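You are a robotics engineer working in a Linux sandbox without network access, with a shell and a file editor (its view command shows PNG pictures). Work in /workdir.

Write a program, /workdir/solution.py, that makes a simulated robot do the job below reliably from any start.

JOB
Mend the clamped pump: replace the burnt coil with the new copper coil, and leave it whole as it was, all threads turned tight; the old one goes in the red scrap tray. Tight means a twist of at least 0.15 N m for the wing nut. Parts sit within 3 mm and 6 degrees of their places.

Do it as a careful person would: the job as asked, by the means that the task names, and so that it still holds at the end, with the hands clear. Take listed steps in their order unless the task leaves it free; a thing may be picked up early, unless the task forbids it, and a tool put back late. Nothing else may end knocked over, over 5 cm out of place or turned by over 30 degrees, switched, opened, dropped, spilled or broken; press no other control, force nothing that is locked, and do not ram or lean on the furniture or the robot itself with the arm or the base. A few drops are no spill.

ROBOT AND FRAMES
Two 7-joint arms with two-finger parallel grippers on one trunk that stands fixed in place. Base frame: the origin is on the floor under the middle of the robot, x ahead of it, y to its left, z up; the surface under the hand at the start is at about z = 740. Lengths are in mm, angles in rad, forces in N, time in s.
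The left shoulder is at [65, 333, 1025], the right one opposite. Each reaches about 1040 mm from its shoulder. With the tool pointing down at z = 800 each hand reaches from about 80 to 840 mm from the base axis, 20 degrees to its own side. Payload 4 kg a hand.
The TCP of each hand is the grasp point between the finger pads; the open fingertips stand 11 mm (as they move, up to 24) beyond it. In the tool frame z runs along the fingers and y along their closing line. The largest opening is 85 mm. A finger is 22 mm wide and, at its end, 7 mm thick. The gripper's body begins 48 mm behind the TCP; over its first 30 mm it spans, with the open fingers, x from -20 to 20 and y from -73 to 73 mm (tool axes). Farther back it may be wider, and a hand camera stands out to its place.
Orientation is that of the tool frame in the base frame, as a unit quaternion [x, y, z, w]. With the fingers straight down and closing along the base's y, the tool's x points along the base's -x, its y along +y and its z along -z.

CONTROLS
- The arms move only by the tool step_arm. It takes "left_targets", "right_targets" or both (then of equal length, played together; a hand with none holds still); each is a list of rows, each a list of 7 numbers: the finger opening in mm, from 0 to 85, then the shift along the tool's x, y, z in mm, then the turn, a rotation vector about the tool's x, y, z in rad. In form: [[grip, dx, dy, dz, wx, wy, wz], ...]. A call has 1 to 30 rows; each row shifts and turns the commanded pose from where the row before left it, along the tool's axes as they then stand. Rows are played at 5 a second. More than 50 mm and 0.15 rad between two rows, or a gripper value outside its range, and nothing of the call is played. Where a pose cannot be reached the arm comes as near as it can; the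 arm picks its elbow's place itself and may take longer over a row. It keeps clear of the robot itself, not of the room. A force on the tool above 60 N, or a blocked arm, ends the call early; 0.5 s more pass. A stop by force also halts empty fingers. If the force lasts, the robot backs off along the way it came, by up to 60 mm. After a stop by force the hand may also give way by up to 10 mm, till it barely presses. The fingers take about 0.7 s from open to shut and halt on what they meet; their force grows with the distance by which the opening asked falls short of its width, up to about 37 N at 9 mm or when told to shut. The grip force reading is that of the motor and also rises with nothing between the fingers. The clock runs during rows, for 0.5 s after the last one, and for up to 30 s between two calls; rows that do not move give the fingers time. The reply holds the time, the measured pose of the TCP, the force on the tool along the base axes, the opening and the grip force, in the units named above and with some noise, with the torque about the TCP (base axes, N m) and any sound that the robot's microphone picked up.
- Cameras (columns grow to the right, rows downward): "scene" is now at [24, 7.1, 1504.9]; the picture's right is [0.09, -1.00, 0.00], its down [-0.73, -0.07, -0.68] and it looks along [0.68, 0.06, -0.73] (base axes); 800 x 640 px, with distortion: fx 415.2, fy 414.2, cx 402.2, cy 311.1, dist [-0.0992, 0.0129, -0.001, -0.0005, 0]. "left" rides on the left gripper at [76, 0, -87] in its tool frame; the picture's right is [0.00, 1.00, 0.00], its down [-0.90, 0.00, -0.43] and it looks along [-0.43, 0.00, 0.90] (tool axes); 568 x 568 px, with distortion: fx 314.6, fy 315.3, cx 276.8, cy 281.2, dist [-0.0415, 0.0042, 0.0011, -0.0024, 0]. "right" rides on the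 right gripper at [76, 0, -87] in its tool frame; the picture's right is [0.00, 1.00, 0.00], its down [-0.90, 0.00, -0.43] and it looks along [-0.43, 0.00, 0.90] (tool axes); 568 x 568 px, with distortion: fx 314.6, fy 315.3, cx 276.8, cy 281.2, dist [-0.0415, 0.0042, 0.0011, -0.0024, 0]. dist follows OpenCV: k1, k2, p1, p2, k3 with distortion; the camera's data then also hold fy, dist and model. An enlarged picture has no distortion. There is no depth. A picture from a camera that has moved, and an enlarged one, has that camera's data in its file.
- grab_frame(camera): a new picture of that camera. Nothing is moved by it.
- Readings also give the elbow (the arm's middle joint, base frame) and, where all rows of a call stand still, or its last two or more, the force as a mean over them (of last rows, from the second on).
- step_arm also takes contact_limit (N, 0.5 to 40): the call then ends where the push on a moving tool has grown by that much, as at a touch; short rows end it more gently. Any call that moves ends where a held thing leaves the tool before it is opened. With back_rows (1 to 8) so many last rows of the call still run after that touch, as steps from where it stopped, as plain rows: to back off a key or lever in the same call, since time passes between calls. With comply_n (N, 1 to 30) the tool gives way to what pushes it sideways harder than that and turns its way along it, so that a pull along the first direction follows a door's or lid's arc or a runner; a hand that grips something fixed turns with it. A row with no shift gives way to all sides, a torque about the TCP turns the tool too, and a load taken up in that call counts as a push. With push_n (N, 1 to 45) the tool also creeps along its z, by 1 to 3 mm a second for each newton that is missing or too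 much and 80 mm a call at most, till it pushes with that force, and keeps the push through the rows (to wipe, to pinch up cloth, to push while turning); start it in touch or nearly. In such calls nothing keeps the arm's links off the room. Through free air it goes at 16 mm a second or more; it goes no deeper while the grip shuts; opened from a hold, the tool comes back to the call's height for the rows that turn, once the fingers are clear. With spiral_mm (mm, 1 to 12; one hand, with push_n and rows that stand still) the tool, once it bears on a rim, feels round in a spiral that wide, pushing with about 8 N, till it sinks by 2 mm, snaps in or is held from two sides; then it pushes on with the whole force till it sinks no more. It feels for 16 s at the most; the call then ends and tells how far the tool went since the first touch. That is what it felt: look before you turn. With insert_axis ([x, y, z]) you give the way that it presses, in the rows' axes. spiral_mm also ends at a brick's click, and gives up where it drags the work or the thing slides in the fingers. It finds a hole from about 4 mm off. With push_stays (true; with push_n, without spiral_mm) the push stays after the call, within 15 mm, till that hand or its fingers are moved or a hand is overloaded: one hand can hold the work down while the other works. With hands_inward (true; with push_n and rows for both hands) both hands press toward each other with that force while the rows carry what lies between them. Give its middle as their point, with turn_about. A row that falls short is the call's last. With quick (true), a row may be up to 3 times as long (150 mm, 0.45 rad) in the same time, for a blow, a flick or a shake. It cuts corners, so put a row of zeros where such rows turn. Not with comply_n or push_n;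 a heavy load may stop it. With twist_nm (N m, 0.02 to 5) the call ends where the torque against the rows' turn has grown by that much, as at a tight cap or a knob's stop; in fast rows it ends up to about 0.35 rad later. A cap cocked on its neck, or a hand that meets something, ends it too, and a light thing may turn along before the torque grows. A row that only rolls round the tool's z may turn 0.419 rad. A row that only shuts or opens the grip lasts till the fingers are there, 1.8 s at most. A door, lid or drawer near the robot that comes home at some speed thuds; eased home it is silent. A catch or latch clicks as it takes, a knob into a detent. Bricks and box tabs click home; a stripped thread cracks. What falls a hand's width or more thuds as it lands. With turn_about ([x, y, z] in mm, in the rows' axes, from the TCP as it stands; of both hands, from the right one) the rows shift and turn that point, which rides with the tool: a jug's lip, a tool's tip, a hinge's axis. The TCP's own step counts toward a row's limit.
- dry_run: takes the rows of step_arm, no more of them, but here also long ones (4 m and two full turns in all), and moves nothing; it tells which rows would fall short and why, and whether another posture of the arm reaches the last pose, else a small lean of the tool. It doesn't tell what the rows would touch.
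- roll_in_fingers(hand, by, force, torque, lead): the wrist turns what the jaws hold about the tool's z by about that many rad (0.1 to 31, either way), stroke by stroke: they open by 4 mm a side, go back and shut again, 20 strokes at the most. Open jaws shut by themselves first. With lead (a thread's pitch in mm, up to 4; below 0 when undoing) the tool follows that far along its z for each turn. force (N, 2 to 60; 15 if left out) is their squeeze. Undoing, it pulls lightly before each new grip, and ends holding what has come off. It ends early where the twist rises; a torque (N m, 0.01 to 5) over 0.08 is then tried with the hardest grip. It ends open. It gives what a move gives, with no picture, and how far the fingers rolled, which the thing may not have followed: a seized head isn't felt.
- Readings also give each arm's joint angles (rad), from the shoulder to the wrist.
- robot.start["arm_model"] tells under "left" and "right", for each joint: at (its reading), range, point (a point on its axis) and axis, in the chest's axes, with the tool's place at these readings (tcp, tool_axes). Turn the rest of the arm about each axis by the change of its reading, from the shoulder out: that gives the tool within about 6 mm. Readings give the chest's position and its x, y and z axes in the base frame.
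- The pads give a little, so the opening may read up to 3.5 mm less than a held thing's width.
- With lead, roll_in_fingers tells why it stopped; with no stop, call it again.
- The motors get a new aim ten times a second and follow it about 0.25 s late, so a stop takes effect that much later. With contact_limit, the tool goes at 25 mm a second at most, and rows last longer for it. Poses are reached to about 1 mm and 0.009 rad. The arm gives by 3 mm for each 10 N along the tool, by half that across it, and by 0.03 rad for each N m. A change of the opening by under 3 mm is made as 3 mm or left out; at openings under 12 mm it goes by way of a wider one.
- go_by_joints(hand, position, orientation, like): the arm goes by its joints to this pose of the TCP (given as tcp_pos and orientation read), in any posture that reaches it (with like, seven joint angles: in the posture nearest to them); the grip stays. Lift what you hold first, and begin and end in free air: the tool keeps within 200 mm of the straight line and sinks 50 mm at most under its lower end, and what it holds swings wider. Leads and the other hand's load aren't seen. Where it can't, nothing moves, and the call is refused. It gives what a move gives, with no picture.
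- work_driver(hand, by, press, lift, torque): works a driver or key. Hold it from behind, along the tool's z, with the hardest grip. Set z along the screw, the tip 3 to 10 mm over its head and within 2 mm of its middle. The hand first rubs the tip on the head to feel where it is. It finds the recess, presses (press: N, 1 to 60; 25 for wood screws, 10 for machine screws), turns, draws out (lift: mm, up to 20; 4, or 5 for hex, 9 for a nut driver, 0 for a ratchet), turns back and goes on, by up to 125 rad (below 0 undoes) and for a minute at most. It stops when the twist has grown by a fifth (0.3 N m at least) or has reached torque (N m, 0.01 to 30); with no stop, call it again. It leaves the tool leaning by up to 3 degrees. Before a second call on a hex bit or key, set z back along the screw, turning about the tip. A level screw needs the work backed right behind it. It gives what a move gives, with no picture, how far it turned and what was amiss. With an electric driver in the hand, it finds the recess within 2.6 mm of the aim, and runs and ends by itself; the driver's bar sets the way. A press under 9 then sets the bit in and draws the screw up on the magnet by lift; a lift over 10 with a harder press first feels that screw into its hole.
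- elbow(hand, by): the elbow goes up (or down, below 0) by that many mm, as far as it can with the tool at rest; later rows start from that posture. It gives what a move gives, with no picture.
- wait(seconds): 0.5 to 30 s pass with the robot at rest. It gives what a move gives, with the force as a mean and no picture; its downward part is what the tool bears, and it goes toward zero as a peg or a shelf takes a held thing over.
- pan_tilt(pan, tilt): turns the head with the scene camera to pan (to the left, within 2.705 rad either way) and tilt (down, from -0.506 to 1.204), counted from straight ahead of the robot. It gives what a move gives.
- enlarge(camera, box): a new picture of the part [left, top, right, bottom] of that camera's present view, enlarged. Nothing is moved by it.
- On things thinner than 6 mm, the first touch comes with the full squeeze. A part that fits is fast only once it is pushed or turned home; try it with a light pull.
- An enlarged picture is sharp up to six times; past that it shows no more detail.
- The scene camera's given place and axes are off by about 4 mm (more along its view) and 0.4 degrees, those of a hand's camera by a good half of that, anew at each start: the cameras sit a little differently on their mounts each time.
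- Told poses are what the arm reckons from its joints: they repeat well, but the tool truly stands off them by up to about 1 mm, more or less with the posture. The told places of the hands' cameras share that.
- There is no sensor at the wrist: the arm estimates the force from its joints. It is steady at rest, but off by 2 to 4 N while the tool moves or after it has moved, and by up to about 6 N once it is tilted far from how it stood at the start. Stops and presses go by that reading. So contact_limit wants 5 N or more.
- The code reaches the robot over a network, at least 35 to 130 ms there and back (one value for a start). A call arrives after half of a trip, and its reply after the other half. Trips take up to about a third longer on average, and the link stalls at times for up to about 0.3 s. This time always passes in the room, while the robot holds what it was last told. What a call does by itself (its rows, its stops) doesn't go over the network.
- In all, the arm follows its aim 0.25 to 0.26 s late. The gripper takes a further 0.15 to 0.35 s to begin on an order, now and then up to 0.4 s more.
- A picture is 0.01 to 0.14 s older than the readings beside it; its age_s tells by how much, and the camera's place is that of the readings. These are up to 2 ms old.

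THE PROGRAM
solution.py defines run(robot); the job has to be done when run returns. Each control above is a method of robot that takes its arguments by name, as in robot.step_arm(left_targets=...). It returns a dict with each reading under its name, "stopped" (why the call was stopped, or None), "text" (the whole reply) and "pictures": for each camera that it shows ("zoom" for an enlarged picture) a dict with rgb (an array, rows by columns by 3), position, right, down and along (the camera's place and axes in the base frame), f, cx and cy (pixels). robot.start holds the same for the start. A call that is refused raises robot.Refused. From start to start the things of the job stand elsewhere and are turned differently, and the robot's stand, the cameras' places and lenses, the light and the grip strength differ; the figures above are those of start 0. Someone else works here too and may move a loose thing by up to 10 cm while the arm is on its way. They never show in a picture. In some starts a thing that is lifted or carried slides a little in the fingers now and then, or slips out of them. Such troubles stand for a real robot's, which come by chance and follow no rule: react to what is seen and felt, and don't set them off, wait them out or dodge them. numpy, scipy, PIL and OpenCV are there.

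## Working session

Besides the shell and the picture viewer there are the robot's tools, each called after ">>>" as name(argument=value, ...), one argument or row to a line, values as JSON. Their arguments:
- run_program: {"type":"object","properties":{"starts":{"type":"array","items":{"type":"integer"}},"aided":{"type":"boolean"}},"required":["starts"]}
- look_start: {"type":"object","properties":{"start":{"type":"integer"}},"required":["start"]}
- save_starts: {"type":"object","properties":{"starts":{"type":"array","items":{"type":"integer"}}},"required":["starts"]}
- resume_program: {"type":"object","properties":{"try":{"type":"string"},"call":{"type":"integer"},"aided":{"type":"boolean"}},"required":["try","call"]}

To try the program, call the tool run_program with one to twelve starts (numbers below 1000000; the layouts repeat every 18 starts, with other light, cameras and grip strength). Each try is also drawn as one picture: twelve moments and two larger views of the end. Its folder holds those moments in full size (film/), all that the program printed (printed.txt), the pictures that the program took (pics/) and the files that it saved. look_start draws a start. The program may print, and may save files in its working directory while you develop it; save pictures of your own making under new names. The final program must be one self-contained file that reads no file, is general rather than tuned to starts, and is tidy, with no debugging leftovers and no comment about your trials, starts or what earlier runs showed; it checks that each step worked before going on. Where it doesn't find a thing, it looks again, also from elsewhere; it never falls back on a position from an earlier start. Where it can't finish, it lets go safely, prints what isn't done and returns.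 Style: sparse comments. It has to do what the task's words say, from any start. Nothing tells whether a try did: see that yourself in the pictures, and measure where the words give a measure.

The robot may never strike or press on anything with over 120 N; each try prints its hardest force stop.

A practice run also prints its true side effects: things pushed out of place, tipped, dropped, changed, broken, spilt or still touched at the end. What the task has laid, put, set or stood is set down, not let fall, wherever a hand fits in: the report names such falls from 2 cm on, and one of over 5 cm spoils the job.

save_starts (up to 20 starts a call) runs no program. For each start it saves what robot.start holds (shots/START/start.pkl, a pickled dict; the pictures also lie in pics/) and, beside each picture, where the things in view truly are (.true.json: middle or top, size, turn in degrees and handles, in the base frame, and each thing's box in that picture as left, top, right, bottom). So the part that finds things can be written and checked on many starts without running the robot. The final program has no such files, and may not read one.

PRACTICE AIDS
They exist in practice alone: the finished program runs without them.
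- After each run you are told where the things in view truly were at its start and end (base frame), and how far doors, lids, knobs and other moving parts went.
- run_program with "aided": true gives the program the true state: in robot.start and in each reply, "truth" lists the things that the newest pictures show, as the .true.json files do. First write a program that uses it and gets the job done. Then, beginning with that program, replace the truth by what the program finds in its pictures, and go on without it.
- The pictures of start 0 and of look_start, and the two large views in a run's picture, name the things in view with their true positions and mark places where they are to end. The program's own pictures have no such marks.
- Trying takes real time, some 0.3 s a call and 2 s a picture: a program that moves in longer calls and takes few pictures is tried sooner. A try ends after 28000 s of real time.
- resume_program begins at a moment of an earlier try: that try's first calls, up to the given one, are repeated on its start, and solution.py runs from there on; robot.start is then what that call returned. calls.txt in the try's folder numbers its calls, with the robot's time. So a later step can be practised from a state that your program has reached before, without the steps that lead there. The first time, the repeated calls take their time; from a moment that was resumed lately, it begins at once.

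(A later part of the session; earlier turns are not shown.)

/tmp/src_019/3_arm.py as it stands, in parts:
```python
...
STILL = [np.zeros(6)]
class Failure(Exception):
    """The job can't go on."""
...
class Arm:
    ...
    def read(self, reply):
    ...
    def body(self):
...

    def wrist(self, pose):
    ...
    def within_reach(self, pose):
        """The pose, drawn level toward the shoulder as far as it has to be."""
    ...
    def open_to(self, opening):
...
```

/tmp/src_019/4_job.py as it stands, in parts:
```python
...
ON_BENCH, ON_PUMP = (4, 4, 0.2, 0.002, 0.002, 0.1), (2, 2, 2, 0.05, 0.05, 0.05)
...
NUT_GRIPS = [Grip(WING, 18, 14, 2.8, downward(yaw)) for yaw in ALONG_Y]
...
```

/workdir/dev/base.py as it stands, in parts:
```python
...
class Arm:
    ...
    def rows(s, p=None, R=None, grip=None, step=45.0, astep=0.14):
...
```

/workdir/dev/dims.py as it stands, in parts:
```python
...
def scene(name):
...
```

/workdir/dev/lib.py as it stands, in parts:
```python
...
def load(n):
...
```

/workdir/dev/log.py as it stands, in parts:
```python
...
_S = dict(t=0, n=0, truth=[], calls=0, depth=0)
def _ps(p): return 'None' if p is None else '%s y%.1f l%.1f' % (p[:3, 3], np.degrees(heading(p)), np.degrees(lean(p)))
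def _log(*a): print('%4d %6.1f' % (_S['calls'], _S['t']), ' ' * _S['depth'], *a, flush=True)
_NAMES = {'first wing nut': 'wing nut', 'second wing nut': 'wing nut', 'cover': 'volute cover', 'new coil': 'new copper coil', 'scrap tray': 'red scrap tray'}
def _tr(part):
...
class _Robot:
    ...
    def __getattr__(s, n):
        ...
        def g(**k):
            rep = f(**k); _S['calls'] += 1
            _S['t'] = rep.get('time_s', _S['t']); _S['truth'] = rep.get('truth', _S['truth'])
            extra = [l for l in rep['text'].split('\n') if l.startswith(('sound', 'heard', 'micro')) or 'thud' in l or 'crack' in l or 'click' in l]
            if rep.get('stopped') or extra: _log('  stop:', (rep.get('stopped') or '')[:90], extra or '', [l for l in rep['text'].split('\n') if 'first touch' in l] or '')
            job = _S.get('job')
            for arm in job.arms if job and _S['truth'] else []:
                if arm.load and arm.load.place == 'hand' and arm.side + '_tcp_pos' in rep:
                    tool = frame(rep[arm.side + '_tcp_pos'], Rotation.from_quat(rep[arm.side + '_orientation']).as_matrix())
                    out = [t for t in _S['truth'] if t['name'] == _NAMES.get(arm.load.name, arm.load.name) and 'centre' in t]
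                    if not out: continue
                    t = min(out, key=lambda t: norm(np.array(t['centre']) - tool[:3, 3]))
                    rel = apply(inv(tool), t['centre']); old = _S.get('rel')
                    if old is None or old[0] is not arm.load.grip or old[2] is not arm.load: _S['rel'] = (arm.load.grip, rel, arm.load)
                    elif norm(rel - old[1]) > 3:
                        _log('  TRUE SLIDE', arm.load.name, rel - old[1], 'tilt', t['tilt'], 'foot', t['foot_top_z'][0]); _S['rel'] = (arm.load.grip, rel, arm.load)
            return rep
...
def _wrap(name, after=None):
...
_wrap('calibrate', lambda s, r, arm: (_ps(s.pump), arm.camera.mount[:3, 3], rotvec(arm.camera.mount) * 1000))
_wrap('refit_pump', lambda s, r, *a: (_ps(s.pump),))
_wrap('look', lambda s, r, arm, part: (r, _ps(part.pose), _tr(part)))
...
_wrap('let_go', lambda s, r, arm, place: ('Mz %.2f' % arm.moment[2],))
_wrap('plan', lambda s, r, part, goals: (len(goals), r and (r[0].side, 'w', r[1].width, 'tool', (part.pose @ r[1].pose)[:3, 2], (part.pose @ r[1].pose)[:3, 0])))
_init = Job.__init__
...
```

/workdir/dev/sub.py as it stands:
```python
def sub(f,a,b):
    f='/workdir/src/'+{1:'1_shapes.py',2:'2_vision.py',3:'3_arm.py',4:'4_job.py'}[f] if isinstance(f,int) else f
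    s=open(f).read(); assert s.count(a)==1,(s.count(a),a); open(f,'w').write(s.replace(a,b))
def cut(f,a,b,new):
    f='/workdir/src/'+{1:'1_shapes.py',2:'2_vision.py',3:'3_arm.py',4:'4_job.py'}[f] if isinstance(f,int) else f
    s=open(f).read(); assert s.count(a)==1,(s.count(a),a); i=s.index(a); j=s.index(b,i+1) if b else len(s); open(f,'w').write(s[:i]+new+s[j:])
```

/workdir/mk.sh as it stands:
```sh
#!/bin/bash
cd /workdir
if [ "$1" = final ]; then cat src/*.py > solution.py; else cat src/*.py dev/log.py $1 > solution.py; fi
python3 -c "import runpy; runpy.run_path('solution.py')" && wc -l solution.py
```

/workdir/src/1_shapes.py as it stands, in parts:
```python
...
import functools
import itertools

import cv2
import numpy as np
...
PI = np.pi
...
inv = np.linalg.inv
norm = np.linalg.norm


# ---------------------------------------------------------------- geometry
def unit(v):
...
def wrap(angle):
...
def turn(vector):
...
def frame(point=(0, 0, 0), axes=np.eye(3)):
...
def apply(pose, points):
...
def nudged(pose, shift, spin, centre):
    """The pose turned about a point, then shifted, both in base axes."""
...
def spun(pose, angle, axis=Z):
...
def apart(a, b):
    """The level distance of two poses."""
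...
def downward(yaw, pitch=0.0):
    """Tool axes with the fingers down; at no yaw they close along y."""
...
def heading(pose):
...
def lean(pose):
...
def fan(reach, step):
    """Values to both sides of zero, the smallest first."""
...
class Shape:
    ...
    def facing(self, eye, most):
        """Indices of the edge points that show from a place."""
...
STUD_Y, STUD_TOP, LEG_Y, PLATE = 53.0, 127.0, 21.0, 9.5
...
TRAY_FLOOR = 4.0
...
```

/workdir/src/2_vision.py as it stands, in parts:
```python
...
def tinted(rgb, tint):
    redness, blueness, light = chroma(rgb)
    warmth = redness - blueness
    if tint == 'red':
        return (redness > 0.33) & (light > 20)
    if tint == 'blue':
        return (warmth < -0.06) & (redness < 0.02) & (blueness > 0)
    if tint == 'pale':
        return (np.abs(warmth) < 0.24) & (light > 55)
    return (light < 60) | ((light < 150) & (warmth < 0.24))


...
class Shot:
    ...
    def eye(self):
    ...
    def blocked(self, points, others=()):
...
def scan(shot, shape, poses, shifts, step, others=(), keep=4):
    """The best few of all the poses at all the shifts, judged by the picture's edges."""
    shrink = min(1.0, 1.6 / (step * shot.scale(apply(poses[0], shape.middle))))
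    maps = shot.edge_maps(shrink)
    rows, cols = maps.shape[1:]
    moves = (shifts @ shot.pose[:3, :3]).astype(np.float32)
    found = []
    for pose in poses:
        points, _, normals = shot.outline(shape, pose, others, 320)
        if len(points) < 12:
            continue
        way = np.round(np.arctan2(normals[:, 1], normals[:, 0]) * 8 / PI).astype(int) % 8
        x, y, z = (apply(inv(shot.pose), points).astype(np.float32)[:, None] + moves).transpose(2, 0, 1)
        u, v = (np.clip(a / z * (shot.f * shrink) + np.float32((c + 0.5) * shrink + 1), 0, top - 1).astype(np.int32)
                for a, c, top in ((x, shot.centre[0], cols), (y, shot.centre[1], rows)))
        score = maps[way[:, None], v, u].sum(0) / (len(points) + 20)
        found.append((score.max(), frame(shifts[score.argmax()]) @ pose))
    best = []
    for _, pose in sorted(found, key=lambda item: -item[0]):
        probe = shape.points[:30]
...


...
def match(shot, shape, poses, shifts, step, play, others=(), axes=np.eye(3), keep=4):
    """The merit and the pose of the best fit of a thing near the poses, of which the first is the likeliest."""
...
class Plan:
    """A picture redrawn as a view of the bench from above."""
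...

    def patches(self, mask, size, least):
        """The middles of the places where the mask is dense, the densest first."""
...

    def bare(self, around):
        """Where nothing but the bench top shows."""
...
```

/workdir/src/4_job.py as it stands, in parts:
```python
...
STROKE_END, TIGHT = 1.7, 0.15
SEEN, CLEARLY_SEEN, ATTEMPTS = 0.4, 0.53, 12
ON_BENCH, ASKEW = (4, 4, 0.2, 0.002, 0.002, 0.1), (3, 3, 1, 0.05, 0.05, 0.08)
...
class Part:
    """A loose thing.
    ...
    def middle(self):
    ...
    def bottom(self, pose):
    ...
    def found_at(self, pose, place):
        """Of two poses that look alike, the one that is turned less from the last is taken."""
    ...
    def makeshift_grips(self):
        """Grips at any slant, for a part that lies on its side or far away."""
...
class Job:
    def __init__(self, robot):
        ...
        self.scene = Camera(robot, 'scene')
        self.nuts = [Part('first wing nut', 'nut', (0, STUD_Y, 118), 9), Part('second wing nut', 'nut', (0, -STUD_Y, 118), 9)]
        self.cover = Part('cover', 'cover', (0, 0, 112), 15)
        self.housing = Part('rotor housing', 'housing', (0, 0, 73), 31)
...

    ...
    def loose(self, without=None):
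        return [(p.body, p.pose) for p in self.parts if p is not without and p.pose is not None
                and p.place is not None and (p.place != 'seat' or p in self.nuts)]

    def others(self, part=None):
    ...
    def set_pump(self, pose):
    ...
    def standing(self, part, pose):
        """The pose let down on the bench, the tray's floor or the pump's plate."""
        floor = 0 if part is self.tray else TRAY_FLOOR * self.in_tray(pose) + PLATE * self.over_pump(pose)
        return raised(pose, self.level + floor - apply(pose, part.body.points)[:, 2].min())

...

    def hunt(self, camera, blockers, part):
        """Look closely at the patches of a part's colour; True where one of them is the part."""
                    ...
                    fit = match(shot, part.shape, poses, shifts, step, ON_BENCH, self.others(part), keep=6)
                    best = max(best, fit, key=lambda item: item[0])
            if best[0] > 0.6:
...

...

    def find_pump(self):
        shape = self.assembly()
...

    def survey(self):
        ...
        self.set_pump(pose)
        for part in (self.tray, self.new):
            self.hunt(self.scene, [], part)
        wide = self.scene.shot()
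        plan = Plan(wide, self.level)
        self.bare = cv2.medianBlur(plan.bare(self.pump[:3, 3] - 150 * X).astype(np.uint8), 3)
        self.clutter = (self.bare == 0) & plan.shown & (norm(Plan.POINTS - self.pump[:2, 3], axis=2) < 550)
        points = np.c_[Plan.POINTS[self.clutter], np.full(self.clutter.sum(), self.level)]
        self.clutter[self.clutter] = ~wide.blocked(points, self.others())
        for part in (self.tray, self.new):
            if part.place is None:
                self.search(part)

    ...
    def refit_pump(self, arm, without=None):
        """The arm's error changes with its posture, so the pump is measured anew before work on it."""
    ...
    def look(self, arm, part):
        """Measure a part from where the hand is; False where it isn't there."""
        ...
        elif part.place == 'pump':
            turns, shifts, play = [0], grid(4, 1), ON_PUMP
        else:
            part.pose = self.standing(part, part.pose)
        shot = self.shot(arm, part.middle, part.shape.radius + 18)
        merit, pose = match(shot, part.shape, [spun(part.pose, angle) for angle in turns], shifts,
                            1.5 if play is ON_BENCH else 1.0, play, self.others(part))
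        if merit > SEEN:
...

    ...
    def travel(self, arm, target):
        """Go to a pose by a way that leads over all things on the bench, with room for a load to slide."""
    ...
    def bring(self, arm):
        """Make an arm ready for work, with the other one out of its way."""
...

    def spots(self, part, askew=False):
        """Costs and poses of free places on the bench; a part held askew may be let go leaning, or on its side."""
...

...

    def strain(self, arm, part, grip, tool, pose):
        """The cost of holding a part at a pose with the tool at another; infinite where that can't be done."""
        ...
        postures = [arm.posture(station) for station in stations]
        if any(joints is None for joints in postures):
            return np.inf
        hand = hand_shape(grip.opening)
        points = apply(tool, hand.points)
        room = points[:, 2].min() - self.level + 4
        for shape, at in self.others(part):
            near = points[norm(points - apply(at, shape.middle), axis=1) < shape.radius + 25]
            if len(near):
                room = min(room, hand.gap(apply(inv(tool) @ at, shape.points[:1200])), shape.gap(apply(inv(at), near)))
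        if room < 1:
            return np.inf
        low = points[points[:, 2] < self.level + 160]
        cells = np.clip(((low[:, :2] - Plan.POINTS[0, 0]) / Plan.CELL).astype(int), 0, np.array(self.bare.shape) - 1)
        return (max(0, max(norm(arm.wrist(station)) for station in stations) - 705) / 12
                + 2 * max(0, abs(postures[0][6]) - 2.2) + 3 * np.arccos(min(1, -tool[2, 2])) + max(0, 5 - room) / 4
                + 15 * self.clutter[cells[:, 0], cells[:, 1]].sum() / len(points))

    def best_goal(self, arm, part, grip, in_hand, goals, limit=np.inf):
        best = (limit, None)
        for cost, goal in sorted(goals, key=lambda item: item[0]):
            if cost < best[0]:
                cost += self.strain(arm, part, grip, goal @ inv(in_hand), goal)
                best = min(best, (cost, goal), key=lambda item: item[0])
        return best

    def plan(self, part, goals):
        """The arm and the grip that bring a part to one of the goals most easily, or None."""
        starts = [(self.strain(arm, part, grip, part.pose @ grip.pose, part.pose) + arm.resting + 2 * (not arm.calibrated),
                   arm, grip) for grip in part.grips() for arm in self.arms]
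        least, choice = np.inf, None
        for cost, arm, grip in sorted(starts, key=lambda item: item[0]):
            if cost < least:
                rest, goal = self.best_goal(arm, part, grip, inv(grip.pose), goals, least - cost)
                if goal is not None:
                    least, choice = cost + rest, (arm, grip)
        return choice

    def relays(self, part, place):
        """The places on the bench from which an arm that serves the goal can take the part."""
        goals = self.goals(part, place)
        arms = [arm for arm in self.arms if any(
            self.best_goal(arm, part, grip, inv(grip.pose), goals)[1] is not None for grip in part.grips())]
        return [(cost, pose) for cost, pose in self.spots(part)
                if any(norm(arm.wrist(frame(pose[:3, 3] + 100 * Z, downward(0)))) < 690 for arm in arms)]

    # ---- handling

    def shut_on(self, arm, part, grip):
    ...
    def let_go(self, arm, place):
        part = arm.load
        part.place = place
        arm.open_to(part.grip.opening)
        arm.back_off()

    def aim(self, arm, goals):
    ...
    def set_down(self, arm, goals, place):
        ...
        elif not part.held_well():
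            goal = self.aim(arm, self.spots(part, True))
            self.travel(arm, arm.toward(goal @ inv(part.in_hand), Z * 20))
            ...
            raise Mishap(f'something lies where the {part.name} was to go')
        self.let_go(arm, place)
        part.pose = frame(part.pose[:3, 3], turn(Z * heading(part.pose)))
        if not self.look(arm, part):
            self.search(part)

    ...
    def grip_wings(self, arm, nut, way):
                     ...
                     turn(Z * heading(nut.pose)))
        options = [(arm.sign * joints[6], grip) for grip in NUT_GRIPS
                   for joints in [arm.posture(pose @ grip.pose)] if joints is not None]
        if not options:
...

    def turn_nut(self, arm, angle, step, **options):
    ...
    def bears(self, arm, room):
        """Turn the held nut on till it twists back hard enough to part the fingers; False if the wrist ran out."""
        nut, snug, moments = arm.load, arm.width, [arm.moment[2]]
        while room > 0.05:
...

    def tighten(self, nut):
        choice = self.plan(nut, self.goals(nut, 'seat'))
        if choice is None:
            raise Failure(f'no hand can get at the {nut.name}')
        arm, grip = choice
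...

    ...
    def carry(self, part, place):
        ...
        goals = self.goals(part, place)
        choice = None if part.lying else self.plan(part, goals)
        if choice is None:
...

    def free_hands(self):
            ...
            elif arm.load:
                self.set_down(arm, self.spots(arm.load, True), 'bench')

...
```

```bash
cd /workdir && python3 - <<'E'
exec(open('/workdir/dev/sub.py').read())
sub(4, """        self.nuts = [Part('first wing nut', 'nut', (0, STUD_Y, 118), 9), Part('second wing nut', 'nut', (0, -STUD_Y, 118), 9)]
""", """        self.nuts = [Part(f'{name} wing nut', 'nut', (0, STUD_Y * s, 118), 9) for name, s in (('right', -1), ('left', 1))]
""")
sub(4, "return [(p.body, p.pose) for p", "return [(p.kind.body, p.pose) for p")
sub(4, "self.level + floor - apply(pose, part.body.points)[:, 2].min())", "self.level + floor - part.bottom(pose))")
sub(4, "SEEN, CLEARLY_SEEN, ATTEMPTS = 0.4, 0.53, 12", "SEEN, CLEARLY_SEEN, SURELY_SEEN, ATTEMPTS = 0.4, 0.53, 0.62, 16")
sub(2, """    def patches(self, mask, size, least):""", '''    @classmethod
    def cells(cls, points):
        """The rows and columns in which points lie."""
        index = np.round((points[..., :2] - cls.POINTS[0, 0]) / cls.CELL).astype(int)
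        return tuple(np.clip(index, 0, np.array(cls.POINTS.shape[:2]) - 1).T)

    def patches(self, mask, size, least):''')
sub(2, "return (np.abs(warmth) < 0.24) & (light > 55)", "return (np.abs(warmth) < 0.24) & (redness > -0.2) & (light > 55)")
cut(4, "    def hunt(self, camera, blockers, part):", "    def find_pump(self):", '''    def candidates(self, wide, part, tried):
        """Where a picture has a part's colour; new things on what was bare bench come first."""
        around = (self.pump if part.pose is None else part.pose)[:2, 3]
        height, radius = self.level + max(part.shape.middle[2], PLATE + 1), part.shape.radius
        plan = Plan(wide, height)
        mask = tinted(plan.rgb, part.kind.tint) & plan.shown & (norm(Plan.POINTS - around, axis=2) < 480)
        for shift in grid(3, 4):
            points = np.c_[Plan.POINTS[mask], np.full(mask.sum(), height)] + shift
            mask[mask] = ~wide.blocked(points, self.others(part))

        def doubt(place):
            return (norm(place - around) + 250 * (not self.bare[Plan.cells(place)])
                    + 200 * sum(norm(place - old) < radius for old in tried))

        return [np.r_[place, height] for place in sorted(plan.patches(mask, 1.2 * radius, 0.08), key=doubt)[:7]]

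    def hunt(self, camera, blockers, part, tried):
        """Look closely at the likely places of a part; gives the merit and the pose of the best fit."""
        radius, step = part.shape.radius, max(1.5, part.shape.radius / 20)
        turns = np.arange(0, PI if part.kind.symmetric else 2 * PI, 2 * step / radius)
        stances = [(ON_BENCH, [np.eye(3)])] + [(ASKEW, part.kind.sides)] * bool(part.kind.sides and part.grip)
        best = (0.0, None)
        for point in self.candidates(camera.shot(blockers=blockers), part, tried):
            tried.append(point[:2])
            shot = camera.shot(point, 1.6 * radius + 25, blockers)
            for play, sides in stances:
                angles = turns if play is ON_BENCH else np.arange(0, 2 * PI, turns[1])
                poses = [self.standing(part, frame(point, turn(Z * angle) @ side) @ frame(-part.shape.middle))
                         for angle in angles for side in sides]
                if best[0] < 0.72:
                    fit = match(shot, part.shape, poses, grid(0.5 * radius + 15, step), step, play, self.others(part), keep=8)
                    best = max(best, fit, key=first)
            if best[0] > SURELY_SEEN:
                break
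        return best

    def hunt_on_pump(self, arm, part):
        """Look for a part on or over its seat, where it may sit askew."""
        seat = self.pump @ part.seat
        self.travel(arm, arm.within_reach(arm.facing(apply(self.pump, 210 * Z), 1.5 * arm.sign)))
        self.refit_pump(arm)
        shot = self.shot(arm, apply(seat, part.shape.middle + Z * part.entry / 2), part.shape.radius + part.entry / 2 + 15)
        turns = np.arange(0, PI, 0.15) if part in self.nuts else fan(0.2, 0.07)
        poses = [nudged(spun(seat, angle), 0, tilt, apply(seat, part.shape.middle))
                 for tilt in grid(0.2, 0.1) for angle in turns]
        shifts = np.concatenate([grid(8, 2) + Z * height for height in np.arange(-2, part.entry + 5, 2)])
        return match(shot, part.shape, poses, shifts, 2.0, ASKEW, self.others(part), keep=12)

    def search(self, part):
        """Find a part that isn't where it was thought to be, from one place after another."""
        around = self.pump if part.pose is None else part.pose
        offsets = [(0, 0), (-110, 0), (90, 0), (0, 200), (0, -200), (-200, 250), (-200, -250), (100, 160), (100, -160)]
        part.place, best, tried = None, (0.46, None, None), []
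        for i, offset in enumerate(offsets[2 * (part.pose is None):]):
            point = np.r_[around[:2, 3] + offset, self.level + 250]
            arm = min(self.arms, key=lambda a: norm(point - a.shoulder) + 200 * a.resting - 1e4 * bool(a.load))
            self.bring(arm)
            if not arm.load:
                arm.open_to(85.0)
            if i == 0 and part.grip and apart(around, self.pump @ part.seat) < 50:
                best = max(best, (*self.hunt_on_pump(arm, part), 'pump'), key=first)
            if best[0] < SURELY_SEEN:
                self.travel(arm, arm.within_reach(arm.facing(point, (0, 1.3, -1.3)[i % 3])))
                best = max(best, (*self.hunt(arm.camera, [arm.body()], part, tried), 'bench'), key=first)
            if best[0] > SURELY_SEEN:
                break
        if best[1] is None:
            raise Failure(f'the {part.name} is nowhere to be seen')
        part.found_at(*best[1:])
        if part not in self.nuts and self.seated(part):
            part.place = 'seat'

    def seated(self, part):
        offset = inv(self.pump @ part.seat) @ part.pose
        yaw = wrap(2 * heading(offset)) / 2 if part is self.new else heading(offset)
        return norm(offset[:3, 3]) < 2.5 and lean(offset) < 0.05 and abs(yaw) < 0.1

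''')
cut(4, "        for part in (self.tray, self.new):\n            self.hunt(self.scene, [], part)", "        self.clutter = (self.bare == 0)", '''        wide = self.scene.shot()
        plan = Plan(wide, self.level)
        self.bare = cv2.medianBlur(plan.bare(self.pump[:3, 3] - 150 * X).astype(np.uint8), 3)
        for part in (self.tray, self.new):
            merit, pose = self.hunt(self.scene, [], part, [])
            if merit > 0.47:
                part.found_at(pose, 'bench')
''')
sub(4, """            turns, shifts, play = [0], grid(4, 1), ON_PUMP
        else:
            part.pose = self.standing(part, part.pose)
""", """            turns, shifts, play = [0], grid(4, 1), ASKEW
        else:
            part.pose, play = self.standing(part, part.pose), ON_BENCH if lean(part.pose) < 0.05 else ASKEW
""")
sub(4, """                            1.5 if play is ON_BENCH else 1.0, play, self.others(part))""",
       """                            1.0 if part.place in ('seat', 'pump') else 1.5, play, self.others(part))""")
cut(4, "    def spots(self, part, askew=False):", "    def strain(self", '''    def spots(self, part):
        """Costs and poses of free places on the bench, if it can be off the ways of other loads."""
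        radius, hub = part.shape.radius, self.pump[:2, 3]
        far = norm(Plan.POINTS - hub, axis=2)
        clear = cv2.distanceTransform(np.uint8(~self.clutter), cv2.DIST_L2, 5) * Plan.CELL
        cost = far / 100 + np.maximum(0, 120 - clear) / 40 + np.maximum(0, Plan.POINTS[..., 0] - hub[0] + 40) / 40
        free = (cv2.distanceTransform(self.bare, cv2.DIST_L2, 5) * Plan.CELL > radius + 30) & (far > 150 + radius)
        free &= far < 450
        for shape, pose in self.loose(part):
            free &= norm(Plan.POINTS - pose[:2, 3], axis=2) > radius + shape.radius + 35
            way = unit(pose[:2, 3] - hub)
            along, aside = (Plan.POINTS - hub) @ way, (Plan.POINTS - hub) @ (way[1], -way[0])
            cost = cost + 0.8 * ((along > 0) & (np.abs(aside) < 0.7 * (radius + shape.radius)) * (apart(pose, self.pump) > 90))
        places = []
        while free.any() and len(places) < 16:
            places.append((cost[free].min(), Plan.POINTS[free][np.argmin(cost[free])]))
            free &= norm(Plan.POINTS - places[-1][1], axis=2) > 55
        return [(cost + 0.2 * abs(angle), frame((*place, self.level), turn(Z * (heading(self.pump) + angle))))
                for cost, place in places for angle in np.arange(-3, 5) * PI / 4]

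    def goals(self, part, place):
        """Costs and poses that would do for a part at a place."""
        if place == 'seat':
            count = 8 if part in self.nuts else 2 if part is self.new else 1
            return [(0.0, spun(self.pump @ part.seat, 2 * PI * i / count)) for i in range(count)]
        if place == 'tray':
            return [(norm(offset) / 20, self.tray.pose @ frame(offset + TRAY_FLOOR * Z, turn(Z * angle)))
                    for offset in grid(15, 15) for angle in np.arange(12) * PI / 6]
        return self.spots(part)

''')
sub(4, """        room = points[:, 2].min() - self.level + 4
        for shape, at in self.others(part):
            near = points[norm(points - apply(at, shape.middle), axis=1) < shape.radius + 25]
            if len(near):
""", """        room = np.min(points[:, 2] + 0.1 * hand.points[:, 2].clip(-120, 0)) - self.level + 4
        for shape, at in self.others(part):
            near = points[norm(points - apply(at, shape.middle), axis=1) < shape.radius + 25]
            if len(near) and room > 1:
""")
sub(4, """        low = points[points[:, 2] < self.level + 160]
        cells = np.clip(((low[:, :2] - Plan.POINTS[0, 0]) / Plan.CELL).astype(int), 0, np.array(self.bare.shape) - 1)
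""", "")
sub(4, "+ 15 * self.clutter[cells[:, 0], cells[:, 1]].sum() / len(points))", "+ 15 * np.mean(self.clutter[Plan.cells(points)] & (points[:, 2] < self.level + 160)))")
sub(4, """        if any(joints is None for joints in postures):
            return np.inf
""", """        if any(joints is None for joints in postures) or (arm.wrist(tool) + arm.shoulder)[0] < 280:
            return np.inf
""")
cut(4, "    def best_goal(self", "    # ---- handling", '''    def best_goal(self, arm, part, grip, in_hand, goals, limit=np.inf):
        stance, best = part.stance(in_hand), (limit, None)
        for cost, goal in sorted(goals, key=first):
            cost, goal = cost + 6 * lean(stance) ** 2, goal @ stance
            if cost < best[0]:
                best = min(best, (cost + self.strain(arm, part, grip, goal @ inv(in_hand), goal), goal), key=first)
        return best

    def plan(self, part, grips, goals):
        """The arm and the grip that bring a part to one of the goals most easily, or None."""
        starts = [(self.strain(arm, part, grip, part.pose @ grip.pose, part.pose)
                   + arm.resting + 2 * (not arm.calibrated), arm, grip) for grip in grips for arm in self.arms]
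        starts.sort(key=lambda item: item[0] + 6 * lean(part.stance(inv(item[2].pose))) ** 2)
        least, choice = np.inf, None
        for i, (cost, arm, grip) in enumerate(starts):
            if cost < least and (i < 24 or not choice):
                rest, goal = self.best_goal(arm, part, grip, inv(grip.pose), goals, least - cost)
                if goal is not None:
                    least, choice = cost + rest, (arm, grip)
        return choice

    def relays(self, part, place):
        """Places on the bench, the cheaper where an arm that serves the goal can take the part from them."""
        goals = self.goals(part, place)
        arms = [arm for arm in self.arms if any(
            self.best_goal(arm, part, grip, inv(grip.pose), goals)[1] is not None for grip in part.kind.grips)]
        return [(cost + 10 * all(norm(arm.wrist(frame(pose[:3, 3] + 100 * Z, downward(0)))) > 690 for arm in arms), pose)
                for cost, pose in self.spots(part)]

''')
sub(4, """        part.place = place
        arm.open_to(part.grip.opening)
""", """        part.place = place if lean(part.pose) < 0.5 else None
        part.pose = frame(part.pose[:3, 3], turn(Z * heading(part.pose)))
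        arm.open_to(part.grip.opening)
""")
sub(4, """        self.let_go(arm, place)
        part.pose = frame(part.pose[:3, 3], turn(Z * heading(part.pose)))
        if not self.look(arm, part):
""", """        self.let_go(arm, place)
        if part.place is None or not self.look(arm, part):
""")
sub(4, "goal = self.aim(arm, self.spots(part, True))", "goal = self.aim(arm, self.spots(part))")
sub(4, "self.set_down(arm, self.spots(arm.load, True), 'bench')", "self.set_down(arm, self.spots(arm.load), 'bench')")
sub(4, "for grip in NUT_GRIPS\n", "for grip in nut.kind.grips\n")
sub(4, "choice = self.plan(nut, self.goals(nut, 'seat'))", "choice = self.plan(nut, nut.kind.grips, self.goals(nut, 'seat'))")
cut(4, "        choice = None if part.lying else self.plan(part, goals)", "        if choice is None:\n            raise Failure(f'no hand can get at the {part.name}')", '''        choice = self.plan(part, part.kind.grips, goals) if lean(part.pose) < 0.7 else None
        if choice is None:
            place, goals = 'bench', self.relays(part, place)
            choice = self.plan(part, part.kind.grips + part.makeshift_grips(), goals)
''')
cut(4, "        nut, snug, moments = arm.load", "    def tighten(self", '''        nut, snug, parted = arm.load, arm.width, False
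        while room > 0.05:
            near, before = nut.unscrewed < 0.6, nut.unscrewed
            self.turn_nut(arm, min(room, 0.25 if near else PI / 2), 0.07 if near else 0.3, twist_nm=0.6)
            room -= max(0.05, 2 * PI * (before - nut.unscrewed))
            if arm.width > snug + (0.2 if parted else 1.2):
                return True
            parted = arm.width > snug + 0.2
        return False

''')
s = open('/workdir/src/4_job.py').read().replace("key=lambda item: item[0])", "key=first)")
open('/workdir/src/4_job.py','w').write(s)
sub(2, "for _, pose in sorted(found, key=lambda item: -item[0]):", "for _, pose in sorted(found, key=first, reverse=True):")
sub(1, "norm = np.linalg.norm\n", "norm = np.linalg.norm\nfirst = operator.itemgetter(0)\n")
sub(1, "import itertools\n", "import itertools\nimport operator\n")
E
grep -n "first" src/1_shapes.py src/2_vision.py; grep -n "lying\|ON_PUMP\|\.turns\|\.tint\b\|\.body\b" src/4_job.py
```

```text
src/1_shapes.py:20:first = operator.itemgetter(0)
src/1_shapes.py:92:    """Values to both sides of zero, the smallest first."""
src/1_shapes.py:156:        a, b, first, second = np.concatenate([p.edges for p in prisms], 1)
src/1_shapes.py:165:        self.faces = first[i], second[i]
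src/1_shapes.py:166:        bend = np.sum(first[i] * second[i], 1)
src/1_shapes.py:187:        first, second = (np.sum((eye - self.points) * n, 1) > 0 for n in self.faces)
src/1_shapes.py:188:        i = np.flatnonzero(np.where(self.rounded, first != second, first | second))[:most]
src/2_vision.py:154:    for _, pose in sorted(found, key=first, reverse=True):
src/2_vision.py:198:    """The merit and the pose of the best fit of a thing near the poses, of which the first is the likeliest."""
src/2_vision.py:250:        """The middles of the places where the mask is dense, the densest first."""
29:        self.shape, self.tint, self.grips, self.holds = shape, tint, grips, holds
31:        self.symmetric, self.body = symmetric, body or shape
82:        return apply(pose, self.kind.body.points)[:, 2].min()
152:        return [(p.kind.body, p.pose) for p in self.parts if p is not without and p.pose is not None
176:        return arm.camera.shot(point, radius, [arm.body()])
185:        mask = tinted(plan.rgb, part.kind.tint) & plan.shown & (norm(Plan.POINTS - around, axis=2) < 480)
243:                best = max(best, (*self.hunt(arm.camera, [arm.body()], part, tried), 'bench'), key=first)
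```

```bash
cd /workdir && python3 - <<'E'
exec(open('/workdir/dev/sub.py').read())
import re
for f in ('1_shapes','2_vision','4_job'):
    p=f'/workdir/src/{f}.py'; s=open(p).read().replace('key=first','key=rank').replace('first = operator','rank = operator'); open(p,'w').write(s)
sub(4, "bool(part.kind.sides and part.grip)", "bool(part.kind.sides and part.pose is not None)")
sub(4, "if i == 0 and part.grip and apart(", "if i == 0 and part.pose is not None and apart(")
sub(4, "[0] < 280:", "[0] < 250:")
sub('/workdir/dev/log.py', "{'first wing nut': 'wing nut', 'second wing nut': 'wing nut',", "{'left wing nut': 'wing nut', 'right wing nut': 'wing nut',")
sub('/workdir/dev/log.py', "lambda s, r, part, goals: (len(goals), r and", "lambda s, r, part, grips, goals: (len(grips), len(goals), r and")
sub('/workdir/dev/log.py', "_wrap('refit_pump',", "_wrap('search', lambda s, r, part: (part.place, _ps(part.pose), _tr(part)))\n_wrap('refit_pump',")
sub('/workdir/dev/log.py', "_S['rel'] = (arm.load.grip, rel, arm.load)\n            return rep", "_S['rel'] = (arm.load.grip, rel, arm.load)\n                if not arm.load: _S['rel'] = None if not any(a.load for a in job.arms) else _S.get('rel')\n            return rep")
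E
cat > dev/drop.py <<'E'

# ==== dev: practice drops
_D = dict(rng=None, at=None, way=0, key=None, count={})
_play = Arm.play
def _dplay(self, rows, **o):
    part = self.load
    if not part or part.place != 'hand' or 'push_n' in o or 'twist_nm' in o or o.get('contact_limit', 20) < 20: return _play(self, rows, **o)
    job = _S['job']
    if _D['rng'] is None: _D['rng'] = np.random.default_rng(int(abs(job.robot.start['left_tcp_pos'][0]) * 10) + SEED)
    if _D['at'] is None or _D['key'] is not _D.get('new'):
        _D['key'] = _D.get('new'); _D['way'] = 0
        n = _D['count'].get(part.name, 0)
        _D['at'] = _D['rng'].uniform(10, 400) if n < 3 and _D['rng'].random() < CHANCE else 1e9
    for k, row in enumerate(rows):
        _D['way'] += norm(row[:3])
        if _D['way'] > _D['at']:
            _D['at'] = 1e9; _D['count'][part.name] = _D['count'].get(part.name, 0) + 1
            stop = _play(self, rows[:k + 1], **o)
            rel = apply(inv(job.pump), part.pose[:3, 3])
            self.robot.step_arm(**{self.side + '_targets': [[min(85, self.width + 10.), 0, 0, 0, 0, 0, 0]] * 6})
            seen = ''
            for cam in (self.side, 'scene'):
                self.robot.grab_frame(camera=cam)
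                for t in _S['truth']:
                    if t['name'] == _NAMES.get(part.name, part.name) and 'centre' in t and not seen and not any(p is not part and p.shape is part.shape and norm(p.middle - t['centre']) < 8 for p in job.nuts):
                        seen = 'rest %s foot %.0f tilt %s went %.0f' % (apply(inv(job.pump), t['centre']), t['foot_top_z'][0] - 740, t['tilt'], norm(np.array(t['centre'][:2]) - part.middle[:2]))
            _log('DROP', part.name, 'from', rel, seen)
            return _play(self, STILL * 3)
    return _play(self, rows, **o)
Arm.play = _dplay
_shut = Job.shut_on
def _dshut(self, *a): _D['new'] = object(); return _shut(self, *a)
Job.shut_on = _dshut
def _skip(self, nut): nut.slack = False
Job.tighten = _skip
SEED, CHANCE = 0, 0.55
E
./mk.sh dev/drop.py && cat > /tmp/feas.py <<'E'
exec(open('/workdir/dev/lib.py').read())
class R:
    class Refused(Exception): pass
    start = pickle.load(open('/workdir/shots/3/start.pkl','rb'))
j = Job(R)
j.set_pump(frame((668,100,740)))
j.bare = np.ones(Plan.POINTS.shape[:2], np.uint8); j.bare[0,0]=0; j.clutter = j.bare == 0
rng = np.random.default_rng(0)
for part in (j.new, j.nuts[0], j.cover, j.housing, j.bridge):
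  if part is j.new: part.seat = j.burnt.seat
  for k, side in enumerate([np.eye(3)] + part.kind.sides):
        xy = (820, 395) if k == 0 else (520, -100)
        part.pose = j.standing(part, frame((*xy, 740), turn(Z*rng.uniform(0,6.3)) @ side)); part.place = 'bench'
        t = time.time()
        goals = j.spots(part); grips = part.kind.grips + part.makeshift_grips()
        c = j.plan(part, grips, goals)
        head = '%s lean %.0f roll %.0f: %d grips' % (part.name, np.degrees(lean(part.pose)), np.degrees(np.arctan2(side[2,0], side[2,1])), len(grips))
        if c is None: print(head, None, '%.1fs' % (time.time()-t)); continue
        arm, grip = c
        cost, goal = j.best_goal(arm, part, grip, inv(grip.pose), goals)
        print(head, arm.side, 'w %.1f' % grip.width, 'pick z %.2f' % (part.pose @ grip.pose)[2,2], 'cost %.1f' % cost, 'lean %.0f' % np.degrees(lean(goal)), 'z %.2f' % (goal @ grip.pose)[2, 2], '%.1fs' % (time.time()-t))
  part.place = None
E
python3 /tmp/feas.py
```

```text
1618 solution.py
new coil lean 0 roll 0: 48 grips left w 38.0 pick z -0.97 cost 2.6 lean 0 z -0.97 1.6s
new coil lean 90 roll 0: 27 grips right w 38.0 pick z -0.88 cost 4.8 lean 17 z -0.72 0.5s
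new coil lean 90 roll 90: 27 grips right w 34.0 pick z -0.73 cost 4.1 lean 13 z -0.83 0.6s
right wing nut lean 0 roll 0: 32 grips left w 3.2 pick z -0.97 cost 2.4 lean 0 z -0.97 0.4s
right wing nut lean 90 roll 0: 7 grips left w 30.3 pick z -0.88 cost 4.9 lean 17 z -0.72 0.5s
right wing nut lean 90 roll 17: 2 grips None 0.1s
right wing nut lean 90 roll -17: 2 grips None 0.1s
right wing nut lean 105 roll 0: 5 grips right w 30.3 pick z -0.97 cost 6.6 lean 25 z -0.41 0.4s
right wing nut lean 120 roll 0: 3 grips right w 30.3 pick z -1.00 cost 10.8 lean 54 z -0.41 0.3s
right wing nut lean 68 roll 38: 2 grips None 0.1s
right wing nut lean 68 roll -38: 2 grips None 0.1s
right wing nut lean 46 roll 90: 13 grips right w 3.2 pick z -0.88 cost 2.6 lean 0 z -0.95 0.9s
right wing nut lean 180 roll 0: 10 grips right w 13.4 pick z -0.73 cost 14.6 lean 71 z -0.41 0.3s
cover lean 0 roll 0: 50 grips left w 56.0 pick z -0.97 cost 2.9 lean 0 z -0.97 1.1s
cover lean 28 roll 52: 49 grips left w 28.0 pick z -0.88 cost 2.2 lean 0 z -1.00 1.8s
cover lean 28 roll 128: 49 grips right w 28.0 pick z -0.88 cost 2.2 lean 0 z -1.00 1.5s
cover lean 132 roll 39: 5 grips left w 56.0 pick z -0.87 cost 22.9 lean 95 z -0.41 0.5s
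cover lean 132 roll 141: 5 grips right w 56.0 pick z -0.87 cost 22.2 lean 95 z -0.41 0.4s
cover lean 180 roll 0: 12 grips right w 56.0 pick z -0.88 cost 19.1 lean 85 z -0.41 0.8s
cover lean 90 roll -120: 4 grips None 0.3s
cover lean 90 roll -105: 4 grips None 0.3s
cover lean 90 roll -90: 4 grips None 0.3s
cover lean 90 roll -75: 4 grips None 0.3s
cover lean 90 roll -60: 4 grips None 0.3s
cover lean 120 roll -120: 6 grips right w 56.0 pick z -0.86 cost 18.6 lean 84 z -0.41 0.5s
cover lean 120 roll -105: 6 grips right w 56.0 pick z -0.79 cost 19.4 lean 86 z -0.41 0.4s
cover lean 120 roll -90: 4 grips None 0.3s
cover lean 120 roll -75: 6 grips right w 56.0 pick z -0.79 cost 19.4 lean 86 z -0.41 0.4s
cover lean 120 roll -60: 6 grips None 0.3s
rotor housing lean 0 roll 0: 72 grips left w 56.0 pick z -0.97 cost 3.0 lean 0 z -0.97 1.0s
rotor housing lean 26 roll 0: 56 grips left w 56.0 pick z -0.97 cost 2.7 lean 0 z -0.98 1.8s
rotor housing lean 180 roll 0: 76 grips right w 26.4 pick z -0.73 cost 14.8 lean 71 z -0.41 1.2s
rotor housing lean 58 roll 75: 10 grips right w 56.0 pick z -0.66 cost 2.9 lean 0 z -0.98 0.5s
rotor housing lean 58 roll 90: 10 grips left w 56.0 pick z -0.78 cost 3.9 lean 0 z -0.83 0.8s
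rotor housing lean 58 roll 105: 10 grips right w 56.0 pick z -0.66 cost 2.7 lean 0 z -0.98 0.5s
rotor housing lean 90 roll 75: 13 grips right w 26.4 pick z -0.99 cost 7.2 lean 24 z -0.41 0.6s
rotor housing lean 90 roll 90: 14 grips right w 26.4 pick z -1.00 cost 7.0 lean 24 z -0.41 0.6s
rotor housing lean 90 roll 105: 13 grips left w 26.4 pick z -0.99 cost 7.4 lean 24 z -0.41 0.7s
rotor housing lean 147 roll 75: 63 grips right w 26.4 pick z -0.72 cost 8.8 lean 39 z -0.41 0.9s
rotor housing lean 147 roll 90: 68 grips left w 26.4 pick z -0.72 cost 9.3 lean 40 z -0.41 1.1s
rotor housing lean 147 roll 105: 63 grips right w 26.4 pick z -0.73 cost 8.7 lean 38 z -0.41 1.0s
terminal bridge lean 0 roll 0: 8 grips left w 34.0 pick z -0.97 cost 2.7 lean 0 z -0.97 0.3s
terminal bridge lean 35 roll 90: 2 grips None 0.1s
```

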